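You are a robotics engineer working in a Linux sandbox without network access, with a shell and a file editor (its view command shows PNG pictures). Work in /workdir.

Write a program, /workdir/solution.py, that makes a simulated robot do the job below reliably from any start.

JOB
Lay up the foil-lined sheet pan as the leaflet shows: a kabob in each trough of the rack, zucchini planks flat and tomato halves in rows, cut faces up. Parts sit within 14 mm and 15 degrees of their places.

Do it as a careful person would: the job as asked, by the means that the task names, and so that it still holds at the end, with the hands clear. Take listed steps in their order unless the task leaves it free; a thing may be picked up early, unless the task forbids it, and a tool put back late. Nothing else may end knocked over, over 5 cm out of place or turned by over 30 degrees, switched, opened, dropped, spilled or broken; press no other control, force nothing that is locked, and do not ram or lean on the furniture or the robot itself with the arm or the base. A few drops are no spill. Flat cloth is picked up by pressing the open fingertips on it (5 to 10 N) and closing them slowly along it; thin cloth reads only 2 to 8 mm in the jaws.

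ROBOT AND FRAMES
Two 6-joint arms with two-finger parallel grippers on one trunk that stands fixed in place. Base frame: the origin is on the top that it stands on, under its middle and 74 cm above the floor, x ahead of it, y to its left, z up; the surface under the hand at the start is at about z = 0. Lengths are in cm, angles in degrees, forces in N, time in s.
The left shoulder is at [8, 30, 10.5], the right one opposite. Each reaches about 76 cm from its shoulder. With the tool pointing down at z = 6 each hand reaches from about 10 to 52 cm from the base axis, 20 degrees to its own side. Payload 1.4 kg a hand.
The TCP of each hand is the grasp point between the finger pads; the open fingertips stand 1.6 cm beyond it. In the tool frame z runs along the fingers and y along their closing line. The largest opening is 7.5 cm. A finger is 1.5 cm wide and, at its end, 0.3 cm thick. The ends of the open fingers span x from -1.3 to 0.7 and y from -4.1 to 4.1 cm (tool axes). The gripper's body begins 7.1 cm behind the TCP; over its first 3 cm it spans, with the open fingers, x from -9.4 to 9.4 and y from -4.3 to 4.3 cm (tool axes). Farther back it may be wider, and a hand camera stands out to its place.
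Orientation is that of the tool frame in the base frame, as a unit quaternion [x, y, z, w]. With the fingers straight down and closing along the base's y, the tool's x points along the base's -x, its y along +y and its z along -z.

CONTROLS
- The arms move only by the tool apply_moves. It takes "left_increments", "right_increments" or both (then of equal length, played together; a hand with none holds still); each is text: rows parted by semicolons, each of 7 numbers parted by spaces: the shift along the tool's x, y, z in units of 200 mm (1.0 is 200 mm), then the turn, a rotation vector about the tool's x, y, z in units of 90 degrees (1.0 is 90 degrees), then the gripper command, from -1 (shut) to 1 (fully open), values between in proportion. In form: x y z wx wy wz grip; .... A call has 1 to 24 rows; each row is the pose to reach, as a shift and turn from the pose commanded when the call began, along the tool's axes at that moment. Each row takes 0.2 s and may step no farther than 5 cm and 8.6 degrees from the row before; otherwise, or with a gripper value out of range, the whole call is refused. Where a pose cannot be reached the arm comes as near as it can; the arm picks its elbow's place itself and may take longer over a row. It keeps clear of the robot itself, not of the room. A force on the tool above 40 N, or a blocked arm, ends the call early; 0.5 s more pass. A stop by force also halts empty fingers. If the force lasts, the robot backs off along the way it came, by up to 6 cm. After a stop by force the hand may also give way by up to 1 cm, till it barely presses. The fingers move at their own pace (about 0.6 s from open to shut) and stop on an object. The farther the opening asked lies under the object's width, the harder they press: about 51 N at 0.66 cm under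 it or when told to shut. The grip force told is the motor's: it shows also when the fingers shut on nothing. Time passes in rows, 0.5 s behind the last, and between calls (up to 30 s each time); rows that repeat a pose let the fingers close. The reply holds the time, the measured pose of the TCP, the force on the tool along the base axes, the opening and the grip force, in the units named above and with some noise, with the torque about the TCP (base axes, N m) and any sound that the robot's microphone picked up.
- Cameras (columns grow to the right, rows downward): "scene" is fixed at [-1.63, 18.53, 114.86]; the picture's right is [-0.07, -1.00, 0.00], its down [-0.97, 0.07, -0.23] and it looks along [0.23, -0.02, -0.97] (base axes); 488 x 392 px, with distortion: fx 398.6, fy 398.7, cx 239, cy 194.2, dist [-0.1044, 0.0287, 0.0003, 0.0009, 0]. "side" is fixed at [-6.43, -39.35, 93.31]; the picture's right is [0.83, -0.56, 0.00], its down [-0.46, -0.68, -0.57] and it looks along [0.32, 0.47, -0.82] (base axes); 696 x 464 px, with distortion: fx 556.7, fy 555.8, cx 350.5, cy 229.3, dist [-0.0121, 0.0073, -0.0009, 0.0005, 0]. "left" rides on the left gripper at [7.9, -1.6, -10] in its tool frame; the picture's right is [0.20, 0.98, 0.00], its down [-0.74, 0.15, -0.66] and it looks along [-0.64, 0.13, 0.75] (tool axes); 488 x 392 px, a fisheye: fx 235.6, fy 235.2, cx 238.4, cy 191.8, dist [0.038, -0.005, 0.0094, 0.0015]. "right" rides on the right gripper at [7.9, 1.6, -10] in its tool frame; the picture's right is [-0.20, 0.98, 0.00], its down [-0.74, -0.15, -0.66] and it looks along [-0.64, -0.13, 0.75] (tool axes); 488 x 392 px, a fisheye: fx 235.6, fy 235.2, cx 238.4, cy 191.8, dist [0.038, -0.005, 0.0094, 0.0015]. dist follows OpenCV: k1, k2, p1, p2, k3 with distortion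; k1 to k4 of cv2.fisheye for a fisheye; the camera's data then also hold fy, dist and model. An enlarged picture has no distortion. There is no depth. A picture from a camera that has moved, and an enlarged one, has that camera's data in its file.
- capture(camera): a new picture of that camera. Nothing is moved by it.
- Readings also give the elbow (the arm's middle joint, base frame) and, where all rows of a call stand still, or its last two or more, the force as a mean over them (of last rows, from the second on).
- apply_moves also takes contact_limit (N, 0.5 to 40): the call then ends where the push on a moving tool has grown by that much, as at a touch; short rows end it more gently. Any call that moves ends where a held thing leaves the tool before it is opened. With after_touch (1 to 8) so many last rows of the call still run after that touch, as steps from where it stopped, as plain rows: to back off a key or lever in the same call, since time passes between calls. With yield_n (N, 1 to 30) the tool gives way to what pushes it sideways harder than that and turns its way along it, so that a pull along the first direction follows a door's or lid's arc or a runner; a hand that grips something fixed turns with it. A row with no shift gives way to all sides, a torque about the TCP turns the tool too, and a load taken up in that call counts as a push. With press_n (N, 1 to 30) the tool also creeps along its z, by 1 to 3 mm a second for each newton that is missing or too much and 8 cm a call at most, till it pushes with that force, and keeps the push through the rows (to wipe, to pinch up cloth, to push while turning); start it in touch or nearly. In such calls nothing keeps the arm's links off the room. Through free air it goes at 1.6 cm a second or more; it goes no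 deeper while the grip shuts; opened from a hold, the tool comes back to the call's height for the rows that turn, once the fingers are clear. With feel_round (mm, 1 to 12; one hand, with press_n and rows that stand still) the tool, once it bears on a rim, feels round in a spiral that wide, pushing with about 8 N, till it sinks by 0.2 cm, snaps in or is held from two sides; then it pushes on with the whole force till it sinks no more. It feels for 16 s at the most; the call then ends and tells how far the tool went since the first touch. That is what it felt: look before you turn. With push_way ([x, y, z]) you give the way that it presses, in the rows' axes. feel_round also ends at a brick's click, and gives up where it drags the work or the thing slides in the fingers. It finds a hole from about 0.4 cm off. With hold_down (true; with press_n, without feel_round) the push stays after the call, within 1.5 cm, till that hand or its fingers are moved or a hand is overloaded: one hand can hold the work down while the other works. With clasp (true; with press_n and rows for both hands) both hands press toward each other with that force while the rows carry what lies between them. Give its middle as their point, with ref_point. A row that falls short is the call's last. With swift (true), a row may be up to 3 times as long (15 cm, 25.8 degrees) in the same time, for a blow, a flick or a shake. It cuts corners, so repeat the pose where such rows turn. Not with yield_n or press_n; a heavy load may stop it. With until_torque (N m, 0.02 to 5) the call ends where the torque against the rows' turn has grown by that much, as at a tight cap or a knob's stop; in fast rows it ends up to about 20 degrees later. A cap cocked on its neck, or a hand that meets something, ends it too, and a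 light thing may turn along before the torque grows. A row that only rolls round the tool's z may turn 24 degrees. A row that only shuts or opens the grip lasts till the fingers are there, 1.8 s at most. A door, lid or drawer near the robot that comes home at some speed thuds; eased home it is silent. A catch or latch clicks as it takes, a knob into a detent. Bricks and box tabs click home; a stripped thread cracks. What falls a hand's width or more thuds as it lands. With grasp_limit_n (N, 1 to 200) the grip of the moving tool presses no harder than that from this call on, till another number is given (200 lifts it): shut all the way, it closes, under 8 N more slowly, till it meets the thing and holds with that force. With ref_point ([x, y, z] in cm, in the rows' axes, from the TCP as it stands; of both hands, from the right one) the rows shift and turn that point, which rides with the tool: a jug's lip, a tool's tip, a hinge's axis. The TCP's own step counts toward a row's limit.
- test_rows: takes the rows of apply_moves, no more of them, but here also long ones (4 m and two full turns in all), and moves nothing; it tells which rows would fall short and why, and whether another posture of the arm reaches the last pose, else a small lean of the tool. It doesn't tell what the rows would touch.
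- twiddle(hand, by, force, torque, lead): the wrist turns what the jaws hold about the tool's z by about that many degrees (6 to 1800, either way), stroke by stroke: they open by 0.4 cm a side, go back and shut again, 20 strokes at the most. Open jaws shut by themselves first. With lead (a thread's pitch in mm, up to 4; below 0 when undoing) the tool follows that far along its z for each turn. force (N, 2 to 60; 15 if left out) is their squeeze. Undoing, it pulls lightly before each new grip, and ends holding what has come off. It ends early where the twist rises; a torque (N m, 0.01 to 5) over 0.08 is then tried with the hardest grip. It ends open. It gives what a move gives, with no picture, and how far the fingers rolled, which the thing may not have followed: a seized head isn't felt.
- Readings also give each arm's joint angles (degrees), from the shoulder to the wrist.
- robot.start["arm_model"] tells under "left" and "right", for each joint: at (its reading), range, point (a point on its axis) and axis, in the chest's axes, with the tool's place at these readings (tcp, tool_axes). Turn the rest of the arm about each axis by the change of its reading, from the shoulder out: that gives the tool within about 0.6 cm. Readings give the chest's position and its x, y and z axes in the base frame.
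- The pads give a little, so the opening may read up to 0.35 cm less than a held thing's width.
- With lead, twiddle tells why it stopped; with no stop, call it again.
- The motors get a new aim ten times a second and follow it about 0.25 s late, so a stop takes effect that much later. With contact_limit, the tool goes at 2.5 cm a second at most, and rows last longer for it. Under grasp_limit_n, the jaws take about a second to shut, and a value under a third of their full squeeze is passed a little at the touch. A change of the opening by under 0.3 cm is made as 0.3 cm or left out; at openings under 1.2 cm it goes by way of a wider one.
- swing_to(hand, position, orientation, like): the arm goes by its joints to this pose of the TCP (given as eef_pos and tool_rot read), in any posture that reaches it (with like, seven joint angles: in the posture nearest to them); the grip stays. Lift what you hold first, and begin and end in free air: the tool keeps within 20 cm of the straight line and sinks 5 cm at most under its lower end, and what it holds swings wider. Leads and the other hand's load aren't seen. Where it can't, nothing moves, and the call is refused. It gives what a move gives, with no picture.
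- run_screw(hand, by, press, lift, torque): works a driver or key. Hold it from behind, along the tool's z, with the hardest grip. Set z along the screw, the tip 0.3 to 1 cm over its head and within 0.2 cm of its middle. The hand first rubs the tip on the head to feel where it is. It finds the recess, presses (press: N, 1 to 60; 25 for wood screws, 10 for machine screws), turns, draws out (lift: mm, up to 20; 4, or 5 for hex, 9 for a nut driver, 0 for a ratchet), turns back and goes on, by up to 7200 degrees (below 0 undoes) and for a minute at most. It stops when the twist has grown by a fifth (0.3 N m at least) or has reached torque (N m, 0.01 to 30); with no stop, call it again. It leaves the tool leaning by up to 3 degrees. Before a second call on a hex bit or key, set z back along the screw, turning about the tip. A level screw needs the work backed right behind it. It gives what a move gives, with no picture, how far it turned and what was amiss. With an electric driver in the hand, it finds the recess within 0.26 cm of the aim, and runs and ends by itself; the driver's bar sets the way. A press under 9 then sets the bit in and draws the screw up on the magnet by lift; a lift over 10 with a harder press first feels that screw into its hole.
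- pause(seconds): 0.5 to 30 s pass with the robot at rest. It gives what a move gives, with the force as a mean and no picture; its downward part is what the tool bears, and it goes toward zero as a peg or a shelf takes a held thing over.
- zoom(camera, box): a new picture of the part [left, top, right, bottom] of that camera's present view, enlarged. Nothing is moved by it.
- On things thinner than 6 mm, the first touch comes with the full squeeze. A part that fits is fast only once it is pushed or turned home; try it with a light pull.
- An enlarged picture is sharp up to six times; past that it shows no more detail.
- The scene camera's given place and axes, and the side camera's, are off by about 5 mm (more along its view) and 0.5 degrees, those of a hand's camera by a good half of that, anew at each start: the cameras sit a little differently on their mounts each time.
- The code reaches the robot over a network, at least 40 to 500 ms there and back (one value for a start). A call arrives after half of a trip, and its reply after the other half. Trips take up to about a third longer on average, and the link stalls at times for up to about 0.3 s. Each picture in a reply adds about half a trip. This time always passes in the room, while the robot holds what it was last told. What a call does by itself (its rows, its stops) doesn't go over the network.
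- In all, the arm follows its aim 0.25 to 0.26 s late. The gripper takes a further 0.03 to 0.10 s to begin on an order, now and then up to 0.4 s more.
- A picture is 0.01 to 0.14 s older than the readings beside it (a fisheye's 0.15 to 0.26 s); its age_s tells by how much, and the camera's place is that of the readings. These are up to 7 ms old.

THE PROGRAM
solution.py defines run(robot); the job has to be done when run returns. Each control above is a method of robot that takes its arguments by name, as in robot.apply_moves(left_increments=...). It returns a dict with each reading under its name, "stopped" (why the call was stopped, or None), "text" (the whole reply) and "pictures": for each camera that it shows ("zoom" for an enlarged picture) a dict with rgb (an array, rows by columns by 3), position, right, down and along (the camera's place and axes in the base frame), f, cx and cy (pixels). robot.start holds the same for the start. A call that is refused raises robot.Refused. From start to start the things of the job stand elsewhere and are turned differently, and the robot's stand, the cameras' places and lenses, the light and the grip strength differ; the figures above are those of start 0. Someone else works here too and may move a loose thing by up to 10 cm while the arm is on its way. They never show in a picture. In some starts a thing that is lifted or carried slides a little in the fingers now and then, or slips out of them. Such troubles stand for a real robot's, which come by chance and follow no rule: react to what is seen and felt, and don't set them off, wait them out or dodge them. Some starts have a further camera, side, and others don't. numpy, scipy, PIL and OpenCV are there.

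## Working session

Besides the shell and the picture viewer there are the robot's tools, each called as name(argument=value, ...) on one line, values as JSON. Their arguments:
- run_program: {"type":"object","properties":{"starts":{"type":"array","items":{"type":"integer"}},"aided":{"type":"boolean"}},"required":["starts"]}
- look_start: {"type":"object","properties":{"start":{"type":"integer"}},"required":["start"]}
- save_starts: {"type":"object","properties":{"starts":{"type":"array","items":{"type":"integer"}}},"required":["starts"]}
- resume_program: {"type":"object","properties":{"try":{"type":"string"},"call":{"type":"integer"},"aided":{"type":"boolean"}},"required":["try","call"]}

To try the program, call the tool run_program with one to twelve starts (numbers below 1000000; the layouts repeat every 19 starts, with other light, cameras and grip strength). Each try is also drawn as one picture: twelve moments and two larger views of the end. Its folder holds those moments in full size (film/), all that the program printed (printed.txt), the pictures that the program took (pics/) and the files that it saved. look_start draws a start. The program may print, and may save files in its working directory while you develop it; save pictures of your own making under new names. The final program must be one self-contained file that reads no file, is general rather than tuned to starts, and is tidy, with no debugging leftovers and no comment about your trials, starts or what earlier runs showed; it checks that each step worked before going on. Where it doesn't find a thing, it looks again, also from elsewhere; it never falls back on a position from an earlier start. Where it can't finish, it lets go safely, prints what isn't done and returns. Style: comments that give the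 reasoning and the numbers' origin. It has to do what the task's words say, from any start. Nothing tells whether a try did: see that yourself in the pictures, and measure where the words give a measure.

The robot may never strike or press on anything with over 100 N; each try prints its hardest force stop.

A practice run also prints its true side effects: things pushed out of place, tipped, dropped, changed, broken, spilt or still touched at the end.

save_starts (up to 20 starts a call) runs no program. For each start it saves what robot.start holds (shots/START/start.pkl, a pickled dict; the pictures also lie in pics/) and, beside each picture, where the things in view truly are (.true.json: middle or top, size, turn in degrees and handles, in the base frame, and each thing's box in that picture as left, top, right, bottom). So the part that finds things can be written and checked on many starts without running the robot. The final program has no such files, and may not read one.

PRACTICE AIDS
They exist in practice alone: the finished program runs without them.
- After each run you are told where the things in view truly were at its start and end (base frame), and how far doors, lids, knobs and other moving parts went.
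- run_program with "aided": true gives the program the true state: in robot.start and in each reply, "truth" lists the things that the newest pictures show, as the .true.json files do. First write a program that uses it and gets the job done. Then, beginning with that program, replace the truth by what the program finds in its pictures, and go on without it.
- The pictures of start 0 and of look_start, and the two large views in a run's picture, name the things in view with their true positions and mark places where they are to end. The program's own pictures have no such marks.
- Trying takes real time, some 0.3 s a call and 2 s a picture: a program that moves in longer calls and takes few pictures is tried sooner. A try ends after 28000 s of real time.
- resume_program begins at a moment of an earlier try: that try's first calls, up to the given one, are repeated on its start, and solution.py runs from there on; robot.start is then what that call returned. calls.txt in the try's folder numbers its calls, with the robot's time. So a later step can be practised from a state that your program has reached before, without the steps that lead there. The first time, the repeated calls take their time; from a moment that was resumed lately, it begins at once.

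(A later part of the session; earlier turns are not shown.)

View /workdir/v/a.png

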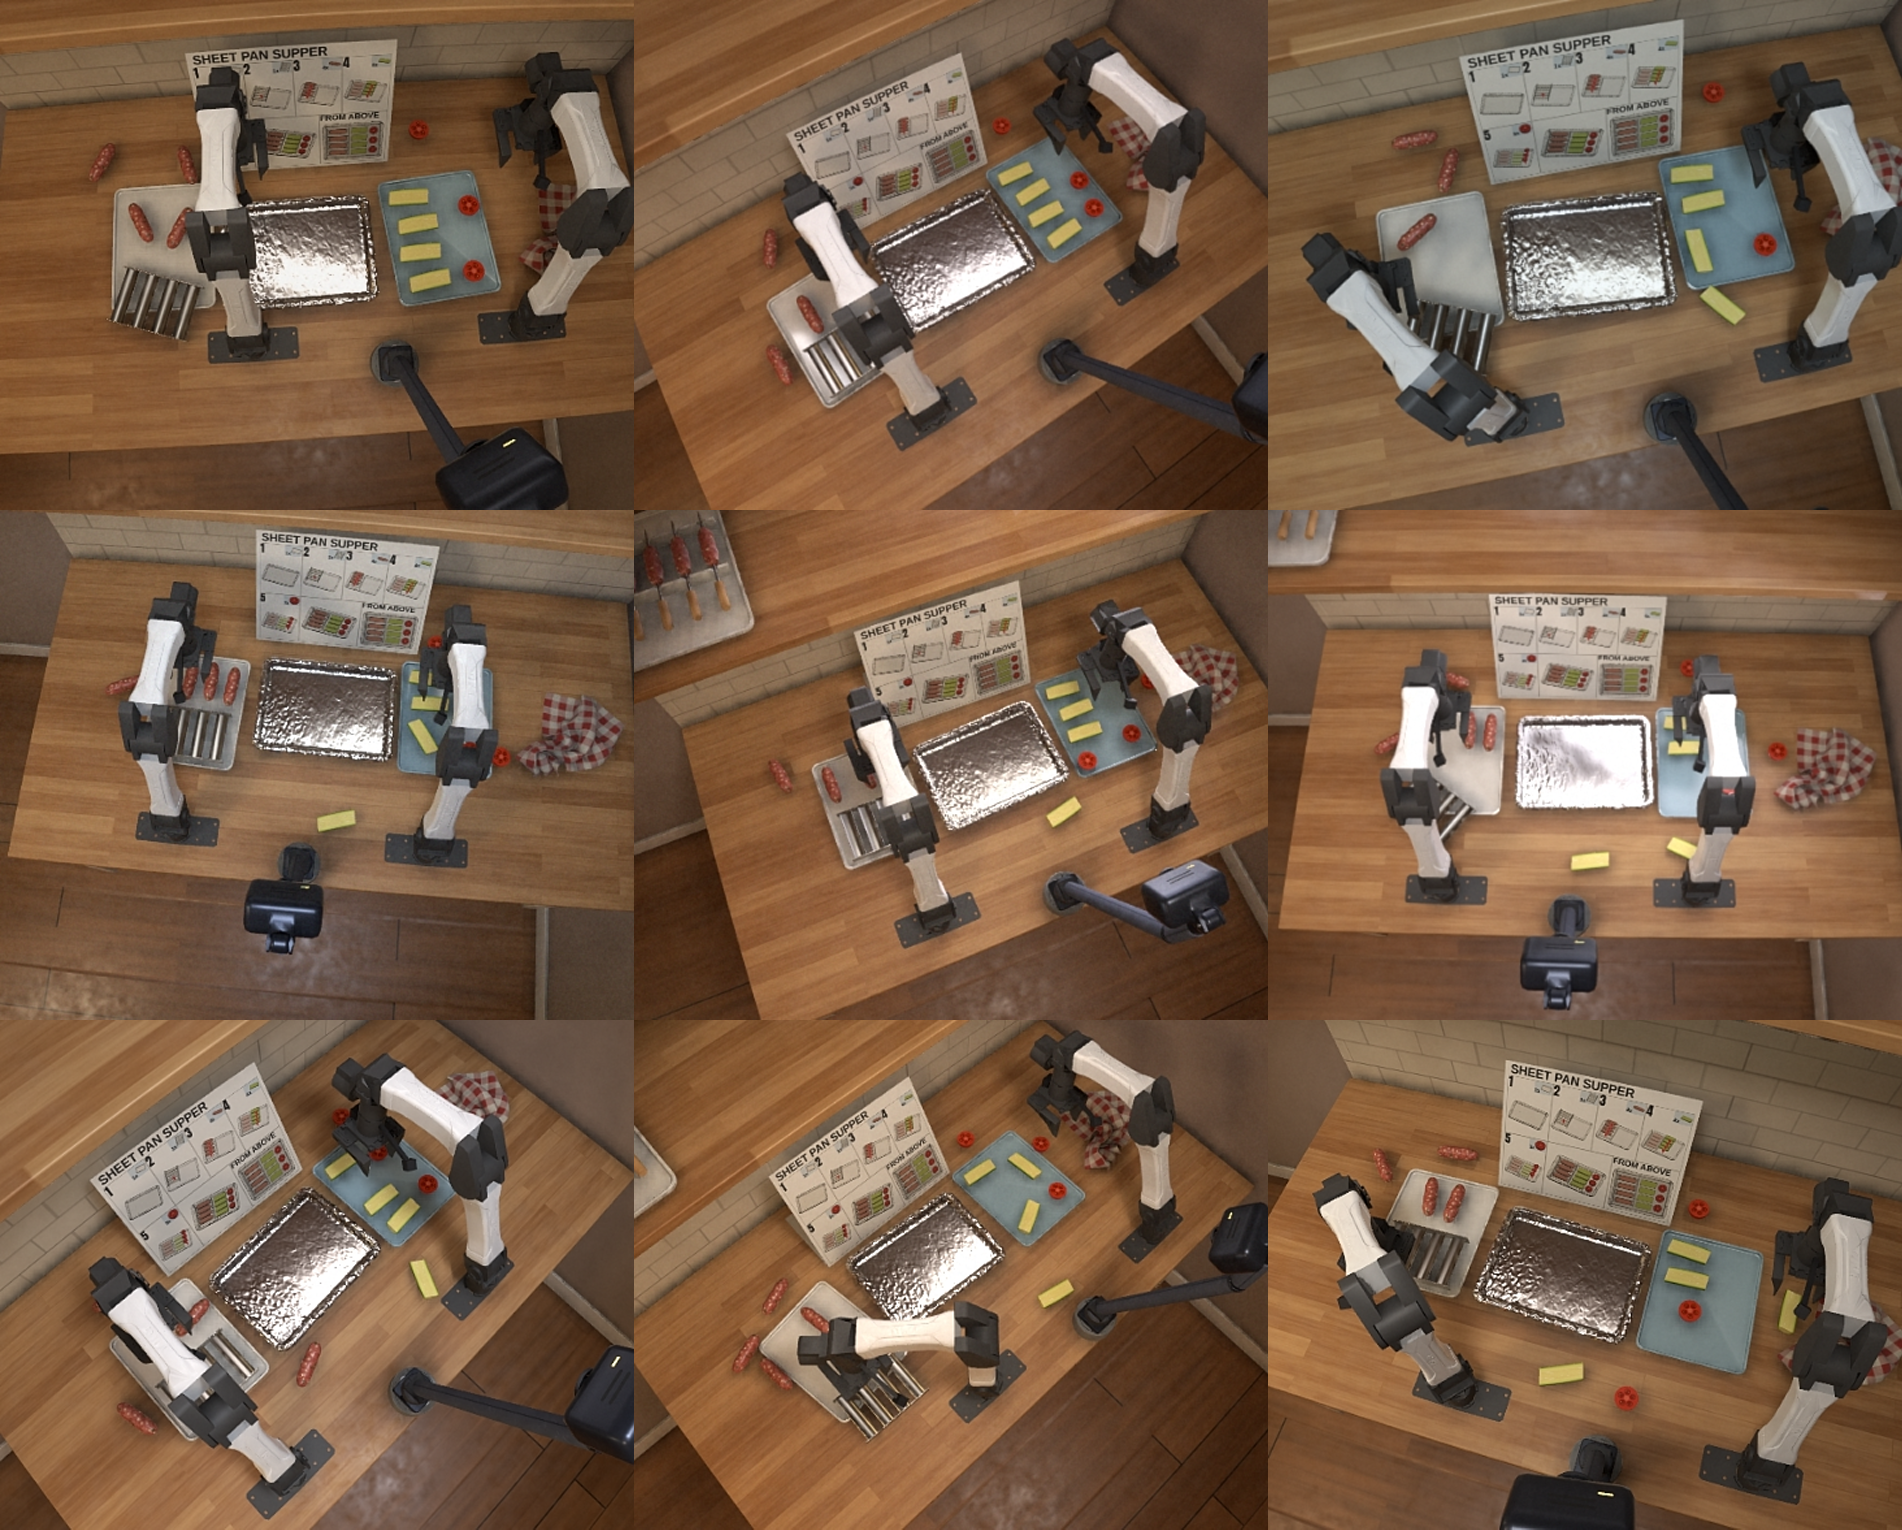

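View /workdir/v/b.png

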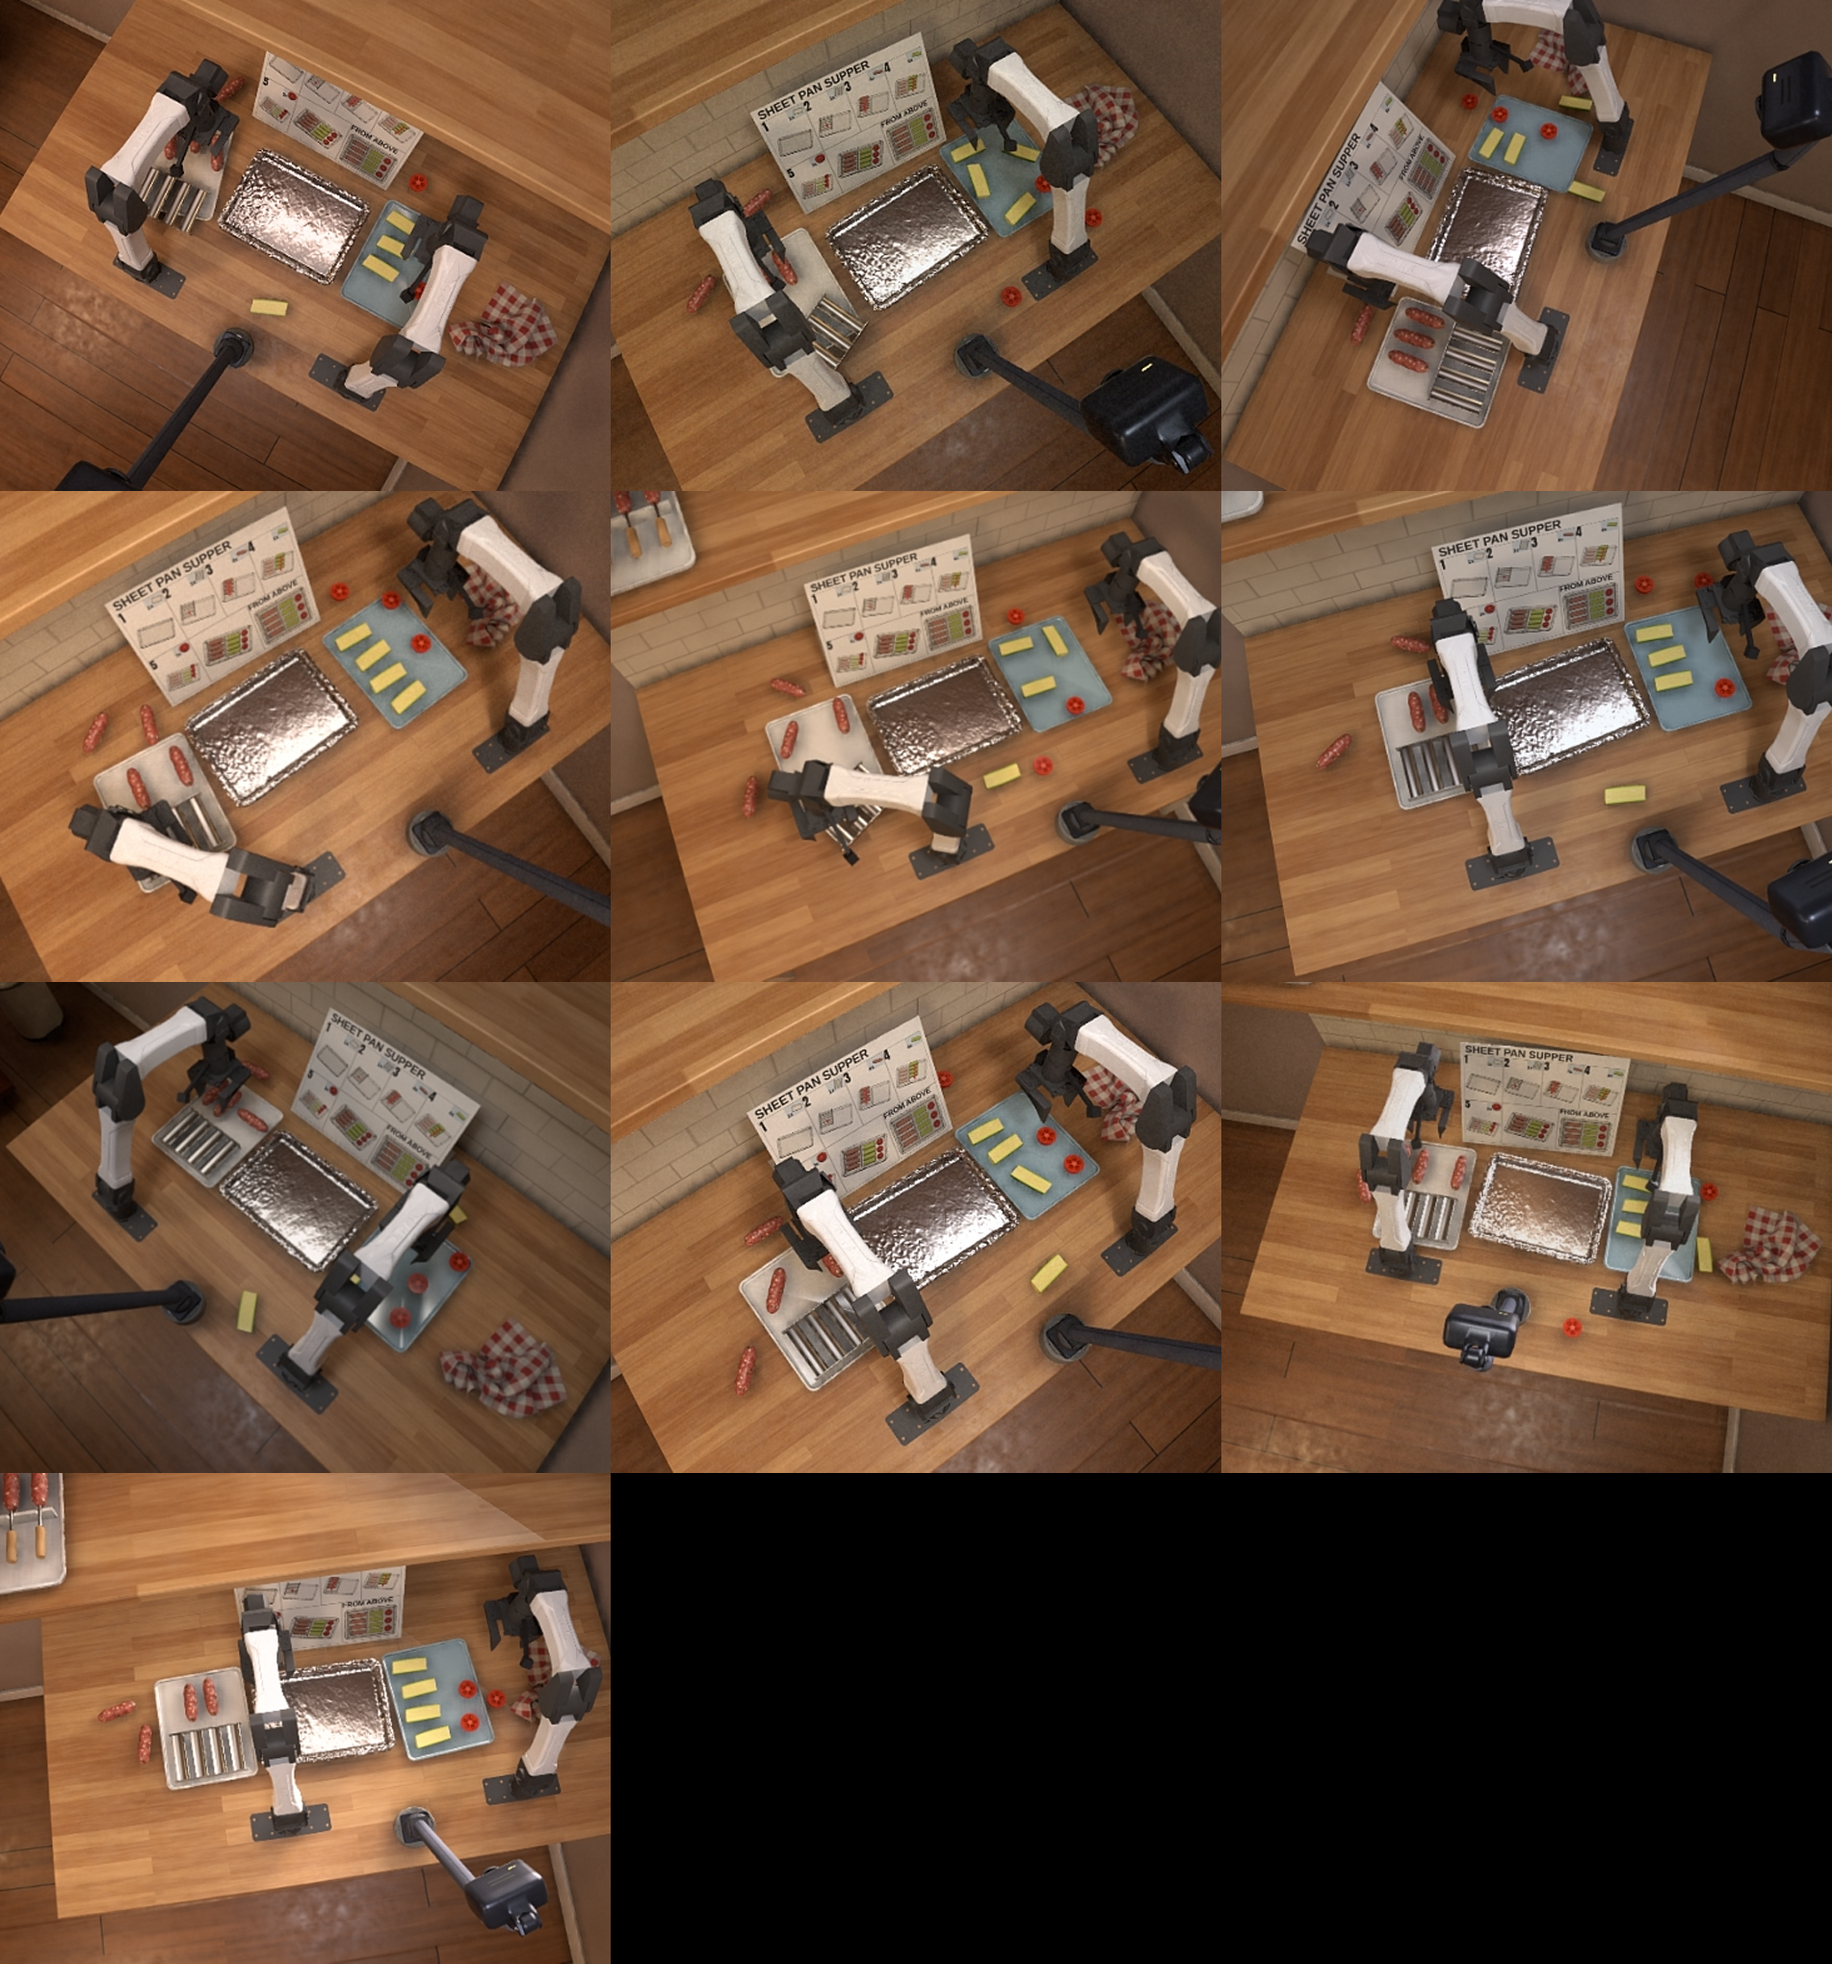

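```bash
cd /workdir; cat > truth.py <<'E'
import json,glob,pickle
def things(d):
    seen=[]
    for f in sorted(glob.glob(d+'/pics/000_*.true.json')):
        for t in json.load(open(f))['things']:
            if not any(s['name']==t['name'] and s['centre']==t['centre'] for s in seen): seen.append(t)
    return seen
if __name__=='__main__':
    for i in range(19):
        s=pickle.load(open(f'shots/{i}/start.pkl','rb'))
        print('==',i,list(s['pictures']),s['pictures']['scene']['position'],s['pictures']['scene']['f'],s['left_eef_pos'],s['right_eef_pos'], s['pictures']['side']['position'] if 'side' in s['pictures'] else '')
        T=things(f'shots/{i}')
        for n in sorted(set(t['name'] for t in T)):
            if 'towel' in n: continue
            L=[t for t in T if t['name']==n]
            print('  ',n[-9:],L[0].get('size'),' | '.join('%s %s %s y%d%s'%(*t['centre'],t.get('yaw',0),' t%d'%t['tilt'] if t.get('tilt') else '') for t in L))
E
python3 truth.py
```

```text
== 0 ['scene', 'right', 'left', 'side'] [ -1.63  18.53 114.86] 398.6 [39.83, 29.73, 13.28] [39.83, -29.78, 13.11] [ -6.43 -39.35  93.31]
   sheet pan [23.1, 32.6, 2.4] 25.8 19.0 1.2 y1
   abob rack [12.4, 18.8, 2.6] 16.2 51.0 1.8 y-18 t1
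   leaflet [42.0, 19.3, 26.5] 56.2 17.5 13.3 y-90
   eef kabob [10.4, 3.1, 3.1] 35.1 54.4 1.9 y-154 | 51.0 64.3 1.5 y-27 | 48.6 43.6 1.8 y17 t3 | 33.2 45.3 1.9 y152
   mato half [4.8, 4.8, 2.3] 18.7 -19.8 1.6 y52 | 53.8 -11.7 1.2 y-72 | 34.1 -20.8 1.6 y-160
   e platter [23.0, 29.0, 1.2] 27.7 -13.3 0.6 y-85
   ini plank [9.3, 3.7, 1.8] 17.4 -9.9 1.3 y-81 | 23.9 -8.5 1.3 y-88 | 30.6 -8.7 1.3 y-83 | 37.1 -7.3 1.3 y-90
== 1 ['scene', 'right', 'left', 'side'] [  3.57  28.4  107.16] 361.0 [39.93, 29.71, 12.61] [39.83, -29.73, 13.14] [ 18.93 101.37 110.41]
   sheet pan [23.1, 32.6, 2.4] 33.9 7.5 1.2 y-3
   abob rack [12.4, 18.8, 2.6] 26.8 38.0 1.7 y3
   t platter [23.0, 29.0, 1.2] 33.6 38.4 0.6 y-87
   eef kabob [10.4, 3.1, 3.1] 39.3 42.5 1.9 y-177 | 32.7 53.8 1.6 y-177 t92 | 59.2 43.8 1.5 y-25 | 40.9 30.7 1.9 y1
   mato half [4.8, 4.8, 2.3] 25.9 -29.5 1.6 y-90 | 34.0 -31.1 1.6 y-57 | 58.1 -23.7 1.2 y-121
   e platter [23.0, 29.0, 1.2] 34.4 -23.5 0.6 y-90
   ini plank [9.3, 3.7, 1.8] 24.5 -19.2 1.3 y-86 | 31.1 -18.4 1.3 y-93 | 37.7 -19.2 1.3 y-88 | 44.3 -18.4 1.3 y-95
== 2 ['scene', 'right', 'left', 'side'] [  5.3   16.47 119.05] 452.7 [27.16, 46.27, 13.79] [39.85, -29.74, 13.12] [  1.71 104.99 116.76]
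   sheet pan [23.1, 32.6, 2.4] 35.3 8.7 1.2 y-6
   abob rack [12.4, 18.8, 2.6] 24.4 39.6 1.8 y-22 t3
   t platter [23.0, 29.0, 1.2] 39.4 39.5 0.6 y-90
   eef kabob [10.4, 3.1, 3.1] 40.6 59.0 1.5 y118 | 68.8 40.6 1.5 y-89 | 47.3 42.7 1.9 y124 | 60.0 34.3 1.5 y-22
   mato half [4.8, 4.8, 2.3] 29.7 -27.9 1.6 y-91 | 66.3 -26.8 1.2 y-56 | 51.9 -39.1 1.2 y-70
   e platter [23.0, 29.0, 1.2] 38.3 -21.9 0.6 y-91
   ini plank [9.3, 3.7, 1.8] 19.4 -15.9 0.9 y38 | 31.5 -14.0 1.3 y2 | 41.7 -17.7 1.3 y-89 | 48.3 -17.0 1.3 y-96
== 3 ['scene', 'right', 'left', 'side'] [-14.2   -2.96 148.19] 477.5 [39.83, 29.8, 13.76] [39.84, -29.77, 13.12] [-34.93  86.78 105.76]
   sheet pan [23.1, 32.6, 2.4] 39.1 -3.2 1.2 y-1
   abob rack [12.4, 18.8, 2.6] 29.7 29.7 1.7 y-3
   leaflet [42.0, 19.3, 26.5] 66.4 -4.8 13.3 y-91
   t platter [23.0, 29.0, 1.2] 36.5 29.4 0.6 y-93
   eef kabob [10.4, 3.1, 3.1] 41.2 48.5 1.5 y115 | 43.5 31.7 1.9 y-5 | 43.8 26.3 1.9 y-1 | 42.9 20.9 1.9 y-5
   mato half [4.8, 4.8, 2.3] 30.9 -39.5 1.6 y-90 | 30.3 -47.0 1.3 y-118 t6 | 59.1 -30.4 1.2 y-170
   e platter [23.0, 29.0, 1.2] 39.4 -33.5 0.6 y-90
   ini plank [9.3, 3.7, 1.8] 11.2 -7.9 0.9 y-73 | 33.9 -27.7 1.3 y-147 | 42.7 -29.2 1.3 y-88 | 49.3 -28.4 1.3 y-95
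== 4 ['scene', 'right', 'left', 'side'] [-12.42  34.94 149.07] 477.5 [39.85, 29.73, 13.18] [39.83, -29.69, 13.11] [-63.76  92.83 145.73]
   sheet pan [23.1, 32.6, 2.4] 37.1 3.2 1.2 y3
   abob rack [12.4, 18.8, 2.6] 32.6 34.5 1.7 y0
   t platter [23.0, 29.0, 1.2] 39.4 34.5 0.6 y-90
   eef kabob [10.4, 3.1, 3.1] 46.9 42.6 1.9 y2 | 47.1 33.6 1.9 y-171 | 54.3 54.2 1.5 y12 | 46.3 26.4 1.9 y-2
   mato half [4.8, 4.8, 2.3] 30.9 -34.5 1.6 y-90 | 43.1 -47.1 1.2 y-43 | 28.4 -20.2 1.6 y117
   e platter [23.0, 29.0, 1.2] 39.4 -28.5 0.6 y-90
   ini plank [9.3, 3.7, 1.8] 18.5 -8.9 0.9 y103 | 36.1 -23.4 1.3 y-93 | 42.7 -24.2 1.3 y-88 | 49.3 -23.4 1.3 y-95
== 5 ['scene', 'right', 'left', 'side'] [-13.03  -2.87 150.37] 477.5 [39.82, 29.74, 13.37] [39.75, -29.79, 13.22] [-27.46  79.73 115.06]
   sheet pan [23.1, 32.6, 2.4] 38.6 -2.9 1.2 y1
   abob rack [12.4, 18.8, 2.6] 26.0 34.9 1.8 y144
   t platter [23.0, 29.0, 1.2] 39.4 29.5 0.6 y-90
   eef kabob [10.4, 3.1, 3.1] 43.5 47.0 1.5 y124 | 61.8 32.9 1.5 y70 | 46.9 26.8 1.9 y2 | 46.3 21.4 1.9 y-2
   mato half [4.8, 4.8, 2.3] 32.8 -39.5 1.6 y-94 | 42.0 -52.8 1.2 y-136 | 65.5 -31.0 1.2 y-125
   e platter [23.0, 29.0, 1.2] 39.4 -33.5 0.6 y-90
   ini plank [9.3, 3.7, 1.8] 13.3 -4.8 0.9 y-83 | 16.2 -28.3 0.9 y-115 | 42.7 -29.2 1.3 y-88 | 49.3 -28.4 1.3 y-95
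== 6 ['scene', 'right', 'left', 'side'] [  6.45  24.45 115.7 ] 406.2 [39.85, 29.74, 12.33] [39.89, -29.78, 13.11] [-23.13  64.07  81.76]
   sheet pan [23.1, 32.6, 2.4] 38.1 -2.0 1.2 y3
   abob rack [12.4, 18.8, 2.6] 32.6 29.5 1.7 y0
   t platter [23.0, 29.0, 1.2] 39.4 29.5 0.6 y-90
   eef kabob [10.4, 3.1, 3.1] 61.6 33.5 1.5 y79 | 36.6 46.1 1.5 y13 | 19.7 11.6 1.5 y115 | 45.1 23.1 2.0 y-82
   mato half [4.8, 4.8, 2.3] 30.9 -39.5 1.6 y-90 | 45.6 -37.3 1.6 y89 | 59.3 -38.4 1.2 y167
   e platter [23.0, 29.0, 1.2] 39.4 -33.5 0.6 y-90
   ini plank [9.3, 3.7, 1.8] 29.5 -29.2 1.3 y-86 | 36.1 -28.4 1.3 y-93 | 15.5 -20.9 0.9 y-26 | 49.3 -28.4 1.3 y-95
== 7 ['scene', 'right', 'left', 'side'] [-11.8   59.5  146.27] 477.5 [21.76, 51.05, 13.14] [39.89, -29.76, 13.07] [-36.37 132.9  143.74]
   sheet pan [23.1, 32.6, 2.4] 39.7 19.5 1.2 y-4
   abob rack [12.4, 18.8, 2.6] 20.8 50.4 1.7 y-1 t3
   t platter [23.0, 29.0, 1.2] 37.5 51.7 0.6 y-81
   eef kabob [10.4, 3.1, 3.1] 50.7 68.2 1.5 y112 | 57.8 54.0 1.5 y-68 | 45.4 50.2 1.9 y11 | 41.7 65.7 1.5 y-173
   mato half [4.8, 4.8, 2.3] 30.9 -19.5 1.6 y-90 | 59.6 -12.9 1.2 y68 | 44.4 -27.1 1.3 y-81 t5
   e platter [23.0, 29.0, 1.2] 39.4 -13.5 0.6 y-90
   ini plank [9.3, 3.7, 1.8] 11.0 1.9 0.9 y78 | 30.7 -8.6 1.3 y118 | 42.5 -18.9 1.3 y-175 | 49.3 -8.4 1.3 y-95
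== 8 ['scene', 'right', 'left', 'side'] [-1.0500e+01  9.0000e-02  1.1359e+02] 428.4 [19.92, 52.04, 11.66] [39.84, -29.76, 13.12] [-47.58 108.07 154.82]
   sheet pan [23.1, 32.6, 2.4] 36.9 17.2 1.2 y-3
   abob rack [12.4, 18.8, 2.6] 32.6 49.5 1.7 y0
   t platter [23.0, 29.0, 1.2] 39.4 49.5 0.6 y-90
   eef kabob [10.4, 3.1, 3.1] 52.8 68.3 1.5 y-138 | 47.2 53.0 1.9 y15 | 46.9 46.8 1.9 y2 | 60.9 51.5 1.5 y-84
   mato half [4.8, 4.8, 2.3] 13.7 -2.7 1.2 y-66 | 60.7 -8.5 1.2 y53 | 35.2 -11.3 1.6 y-24
   e platter [23.0, 29.0, 1.2] 39.4 -13.5 0.6 y-90
   ini plank [9.3, 3.7, 1.8] 15.0 11.3 0.9 y114 | 41.4 -32.3 0.9 y-5 | 42.7 -9.2 1.3 y-88 | 49.3 -8.4 1.3 y-95
== 9 ['scene', 'right', 'left', 'side'] [ 20.65  -7.54 115.51] 349.3 [39.72, 29.75, 13.22] [39.79, -29.78, 13.14] [-26.88 -66.39 118.31]
   sheet pan [23.1, 32.6, 2.4] 37.4 3.0 1.2 y0
   abob rack [12.4, 18.8, 2.6] 25.1 34.3 1.8 y5 t1
   t platter [23.0, 29.0, 1.2] 36.2 37.0 0.6 y-73
   eef kabob [10.4, 3.1, 3.1] 59.8 35.8 1.5 y-19 | 39.3 42.3 1.9 y-153 | 44.2 36.6 1.9 y19 | 42.4 29.5 1.9 y-150
   mato half [4.8, 4.8, 2.3] 35.7 -34.6 1.6 y-126 | 61.1 -21.6 1.2 y54 | 51.5 -37.6 1.6 y-174
   e platter [23.0, 29.0, 1.2] 39.4 -28.5 0.6 y-90
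   ini plank [9.3, 3.7, 1.8] 13.4 -2.8 0.9 y-67 | 36.1 -23.4 1.3 y-93 | 42.7 -24.2 1.3 y-88 | 49.3 -23.4 1.3 y-95
== 10 ['scene', 'right', 'left', 'side'] [  1.97  18.09 112.23] 379.5 [39.93, 29.73, 11.98] [39.94, -29.78, 13.08] [-20.46 -58.53  77.46]
   sheet pan [23.1, 32.6, 2.4] 33.2 -2.6 1.2 y3
   abob rack [12.4, 18.8, 2.6] 21.6 27.6 1.8 y24 t1
   leaflet [42.0, 19.3, 26.5] 60.7 -5.3 13.3 y-92
   t platter [23.0, 29.0, 1.2] 34.4 29.5 0.6 y-90
   eef kabob [10.4, 3.1, 3.1] 60.7 25.3 1.5 y104 | 41.3 32.2 1.9 y-2 | 41.9 26.8 1.9 y2 | 47.0 47.3 1.5 y120
   mato half [4.8, 4.8, 2.3] 25.9 -39.5 1.6 y-90 | 6.9 -15.1 1.2 y-81 | 12.0 -44.4 1.2 y80
   e platter [23.0, 29.0, 1.2] 34.4 -33.5 0.6 y-90
   ini plank [9.3, 3.7, 1.8] 23.9 -30.3 1.3 y-76 | 35.8 -25.8 1.3 y163 | 36.7 -40.1 1.3 y37 | 44.3 -28.4 1.3 y-95
== 11 ['scene', 'right', 'left', 'side'] [  7.78  40.53 107.18] 351.8 [39.85, 29.68, 13.72] [39.91, -29.71, 13.07] [-31.85  88.49 158.07]
   sheet pan [23.1, 32.6, 2.4] 29.4 8.3 1.2 y3
   abob rack [12.4, 18.8, 2.6] 21.3 40.8 1.7 y2
   leaflet [42.0, 19.3, 26.5] 55.3 10.4 13.3 y-89
   t platter [23.0, 29.0, 1.2] 28.1 41.1 0.6 y-88
   eef kabob [10.4, 3.1, 3.1] 49.4 40.1 1.5 y94 | 34.9 44.0 1.9 y0 | 35.7 38.7 1.9 y4 | 35.4 33.2 1.9 y0
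   mato half [4.8, 4.8, 2.3] 24.3 -26.1 1.6 y174 | 49.1 -28.1 1.2 y18 | 39.1 -26.5 1.6 y-15
   e platter [23.0, 29.0, 1.2] 27.9 -22.1 0.6 y-92
   ini plank [9.3, 3.7, 1.8] 20.3 -38.3 0.9 y9 | 8.9 -12.3 0.9 y-1 | 31.4 -17.9 1.3 y-90 | 38.0 -17.3 1.3 y-97
== 12 ['scene', 'right', 'left', 'side'] [ 10.86  27.06 109.55] 388.4 [24.65, 48.63, 11.63] [39.85, -29.79, 13.08] [  9.85  90.02 120.73]
   sheet pan [23.1, 32.6, 2.4] 40.2 15.3 1.2 y3
   abob rack [12.4, 18.8, 2.6] 30.2 46.9 1.7 y-4
   t platter [23.0, 29.0, 1.2] 37.0 46.3 0.6 y-94
   eef kabob [10.4, 3.1, 3.1] 61.6 50.8 1.5 y126 | 44.1 48.5 1.9 y-6 | 56.0 39.1 1.7 y164 t2 | 43.3 37.7 1.9 y-6
   mato half [4.8, 4.8, 2.3] 37.1 -25.8 1.6 y-40 | 50.6 -26.8 1.6 y-78 | 59.8 -17.6 1.2 y-157
   e platter [23.0, 29.0, 1.2] 38.1 -18.8 0.6 y-87
   ini plank [9.3, 3.7, 1.8] 28.0 -15.1 1.3 y-83 | 34.6 -13.9 1.3 y-90 | 41.2 -14.4 1.3 y-85 | 47.7 -13.2 1.3 y-92
== 13 ['scene', 'right', 'left', 'side'] [-15.91  49.13 140.66] 477.5 [18.6, 52.9, 13.39] [39.73, -29.73, 13.13] [ -8.47 -26.72  94.86]
   sheet pan [23.1, 32.6, 2.4] 38.2 17.8 1.2 y2
   abob rack [12.4, 18.8, 2.6] 25.0 47.6 1.8 y25
   t platter [23.0, 29.0, 1.2] 39.4 49.5 0.6 y-90
   eef kabob [10.4, 3.1, 3.1] 47.1 56.3 1.9 y148 | 61.5 52.1 1.5 y45 | 36.9 69.9 1.5 y155 | 48.3 42.0 1.9 y-6
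   mato half [4.8, 4.8, 2.3] 16.2 0.8 1.2 y-113 | 27.4 -14.5 1.6 y56 | 57.8 -12.7 1.2 y-11
   e platter [23.0, 29.0, 1.2] 39.4 -13.5 0.6 y-90
   ini plank [9.3, 3.7, 1.8] 17.8 11.2 0.9 y89 | 36.1 -8.4 1.3 y-93 | 46.9 -19.1 1.3 y179 | 49.3 -8.4 1.3 y-95
== 14 ['scene', 'right', 'left', 'side'] [ -3.67  30.24 123.42] 444.0 [39.93, 29.74, 12.25] [39.71, -29.74, 13.24] [-12.33  90.76 135.9 ]
   sheet pan [23.1, 32.6, 2.4] 37.6 8.1 1.2 y6
   abob rack [12.4, 18.8, 2.6] 31.6 39.2 1.7 y1
   t platter [23.0, 29.0, 1.2] 38.4 39.3 0.6 y-89
   eef kabob [10.4, 3.1, 3.1] 41.4 62.8 1.5 y-58 | 45.3 42.1 1.9 y-1 | 46.0 36.7 1.9 y3 | 63.1 39.7 1.5 y-120
   mato half [4.8, 4.8, 2.3] 30.9 -29.5 1.6 y-90 | 62.9 -20.8 1.2 y15 | 59.9 -36.0 1.2 y34
   e platter [23.0, 29.0, 1.2] 39.4 -23.5 0.6 y-90
   ini plank [9.3, 3.7, 1.8] 13.5 1.7 0.9 y-101 | 36.1 -18.4 1.3 y-93 | 42.7 -19.2 1.3 y-88 | 49.3 -18.4 1.3 y-95
== 15 ['scene', 'right', 'left', 'side'] [  2.57 -35.14 110.68] 378.0 [39.96, 29.72, 11.63] [39.82, -29.75, 13.12] [-11.62  65.49  82.44]
   sheet pan [23.1, 32.6, 2.4] 37.8 -1.9 1.2 y1
   abob rack [12.4, 18.8, 2.6] 32.2 28.5 1.7 y1
   t platter [23.0, 29.0, 1.2] 39.0 28.7 0.6 y-89
   eef kabob [10.4, 3.1, 3.1] 46.3 37.0 1.9 y3 | 45.8 31.6 1.9 y-1 | 46.5 22.6 1.9 y-86 | 59.2 34.3 1.5 y-79
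   mato half [4.8, 4.8, 2.3] 30.9 -39.5 1.6 y-90 | 40.0 -37.7 1.6 y113 | 50.9 -42.0 1.6 y-63
   e platter [23.0, 29.0, 1.2] 39.4 -33.5 0.6 y-90
   ini plank [9.3, 3.7, 1.8] 8.6 -12.2 0.9 y35 | 31.2 -25.2 1.3 y-3 | 61.6 -32.1 0.9 y-104 | 49.3 -28.4 1.3 y-95
== 16 ['scene', 'right', 'left', 'side'] [  3.61  38.17 115.16] 430.4 [39.69, 29.73, 13.25] [39.82, -29.75, 13.09] [-45.87  96.11 157.54]
   sheet pan [23.1, 32.6, 2.4] 38.4 6.4 1.2 y-3
   abob rack [12.4, 18.8, 2.6] 30.3 37.9 1.7 y2
   t platter [23.0, 29.0, 1.2] 37.1 38.2 0.6 y-88
   eef kabob [10.4, 3.1, 3.1] 34.0 58.0 1.5 y136 | 44.8 43.7 1.9 y137 | 58.7 38.8 1.5 y-89 | 44.3 30.4 1.9 y0
   mato half [4.8, 4.8, 2.3] 29.7 -29.7 1.6 y172 | 39.4 -29.5 1.6 y-40 | 67.7 -19.5 1.2 y57
   e platter [23.0, 29.0, 1.2] 39.4 -23.5 0.6 y-90
   ini plank [9.3, 3.7, 1.8] 13.0 -7.2 0.9 y-83 | 32.7 -18.8 1.3 y21 | 42.7 -19.2 1.3 y-88 | 49.3 -18.4 1.3 y-95
== 17 ['scene', 'right', 'left', 'side'] [-19.15  -7.79 146.51] 453.5 [39.9, 29.77, 12.19] [39.73, -29.75, 13.15] [-62.07 174.32 131.85]
   sheet pan [23.1, 32.6, 2.4] 27.8 -2.9 1.2 y-4
   abob rack [12.4, 18.8, 2.6] 20.1 28.8 1.7 y0
   leaflet [42.0, 19.3, 26.5] 54.7 1.7 13.3 y-86
   t platter [23.0, 29.0, 1.2] 26.9 28.8 0.6 y-90
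   eef kabob [10.4, 3.1, 3.1] 34.4 36.9 1.9 y2 | 33.8 31.5 1.9 y-2 | 25.8 46.0 1.5 y-155 | 33.9 20.7 1.9 y-2
   mato half [4.8, 4.8, 2.3] -2.1 -16.3 1.2 y-170 | 52.8 -31.3 1.2 y-137 | 40.4 -47.2 1.2 y-157
   e platter [23.0, 29.0, 1.2] 29.4 -33.5 0.6 y-90
   ini plank [9.3, 3.7, 1.8] 22.8 -47.6 0.9 y-169 | 26.1 -28.4 1.3 y-93 | 32.7 -29.2 1.3 y-88 | 39.3 -28.4 1.3 y-95
== 18 ['scene', 'right', 'left', 'side'] [ -3.06  28.74 152.54] 477.5 [39.95, 29.73, 11.74] [39.92, -29.76, 13.09] [-19.78 -26.99  95.88]
   sheet pan [23.1, 32.6, 2.4] 32.4 18.0 1.2 y0
   abob rack [12.4, 18.8, 2.6] 26.5 48.2 1.7 y2
   t platter [23.0, 29.0, 1.2] 33.3 48.4 0.6 y-88
   eef kabob [10.4, 3.1, 3.1] 31.1 64.4 1.5 y-9 | 40.1 51.3 1.9 y0 | 40.9 46.0 1.9 y4 | 40.7 70.9 1.5 y104
   mato half [4.8, 4.8, 2.3] 24.1 -19.3 1.6 y-86 | 32.9 -20.6 1.6 y-14 | 29.3 -27.8 1.2 y-93
   e platter [23.0, 29.0, 1.2] 32.1 -12.7 0.6 y-86
   ini plank [9.3, 3.7, 1.8] 21.9 -9.2 1.3 y-82 | 28.4 -7.9 1.3 y-89 | 35.1 -8.1 1.3 y-84 | 41.6 -6.8 1.3 y-91
```

```bash
cd /workdir; cat > solution.py <<'E'
import numpy as np, cv2
def run(robot):
    s=robot.start
    print(s.get('truth'))
    for t in s['truth']:
        pass
    import json
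    p=s['pictures']['scene']
    def proj(P):
        d=np.array(P)-p['position']
        return p['cx']+p['f']*d@p['right']/(d@p['along']),p['cy']+p['f']*d@p['down']/(d@p['along'])
    T=s['truth']
    if isinstance(T,dict): T=T['things']
    for t in T:
        if t['name'] in('leaflet','kabob rack','foil-lined sheet pan'):
            u,v=proj(t['centre'])
            h=95 if t['name']=='leaflet' else 50 if 'rack' in t['name'] else 75
            box=[int(max(0,u-h)),int(max(0,v-h*.8)),int(min(488,u+h)),int(min(392,v+h*.8))]
            r=robot.zoom(camera='scene',box=box)
            print(box,r['text'],{k:(v if k!='rgb' else v.shape) for k,v in r['pictures']['zoom'].items()})
        if t['name']=='leaflet':
            c=np.array(t['centre'])
            u,v=proj(c+[-4,-13,-6.5])
            h=40
            r=robot.zoom(camera='scene',box=[int(max(0,u-h)),int(max(0,v-h*.8)),int(min(488,u+h)),int(min(392,v+h*.8))])
E
```

```text
(no output)
```

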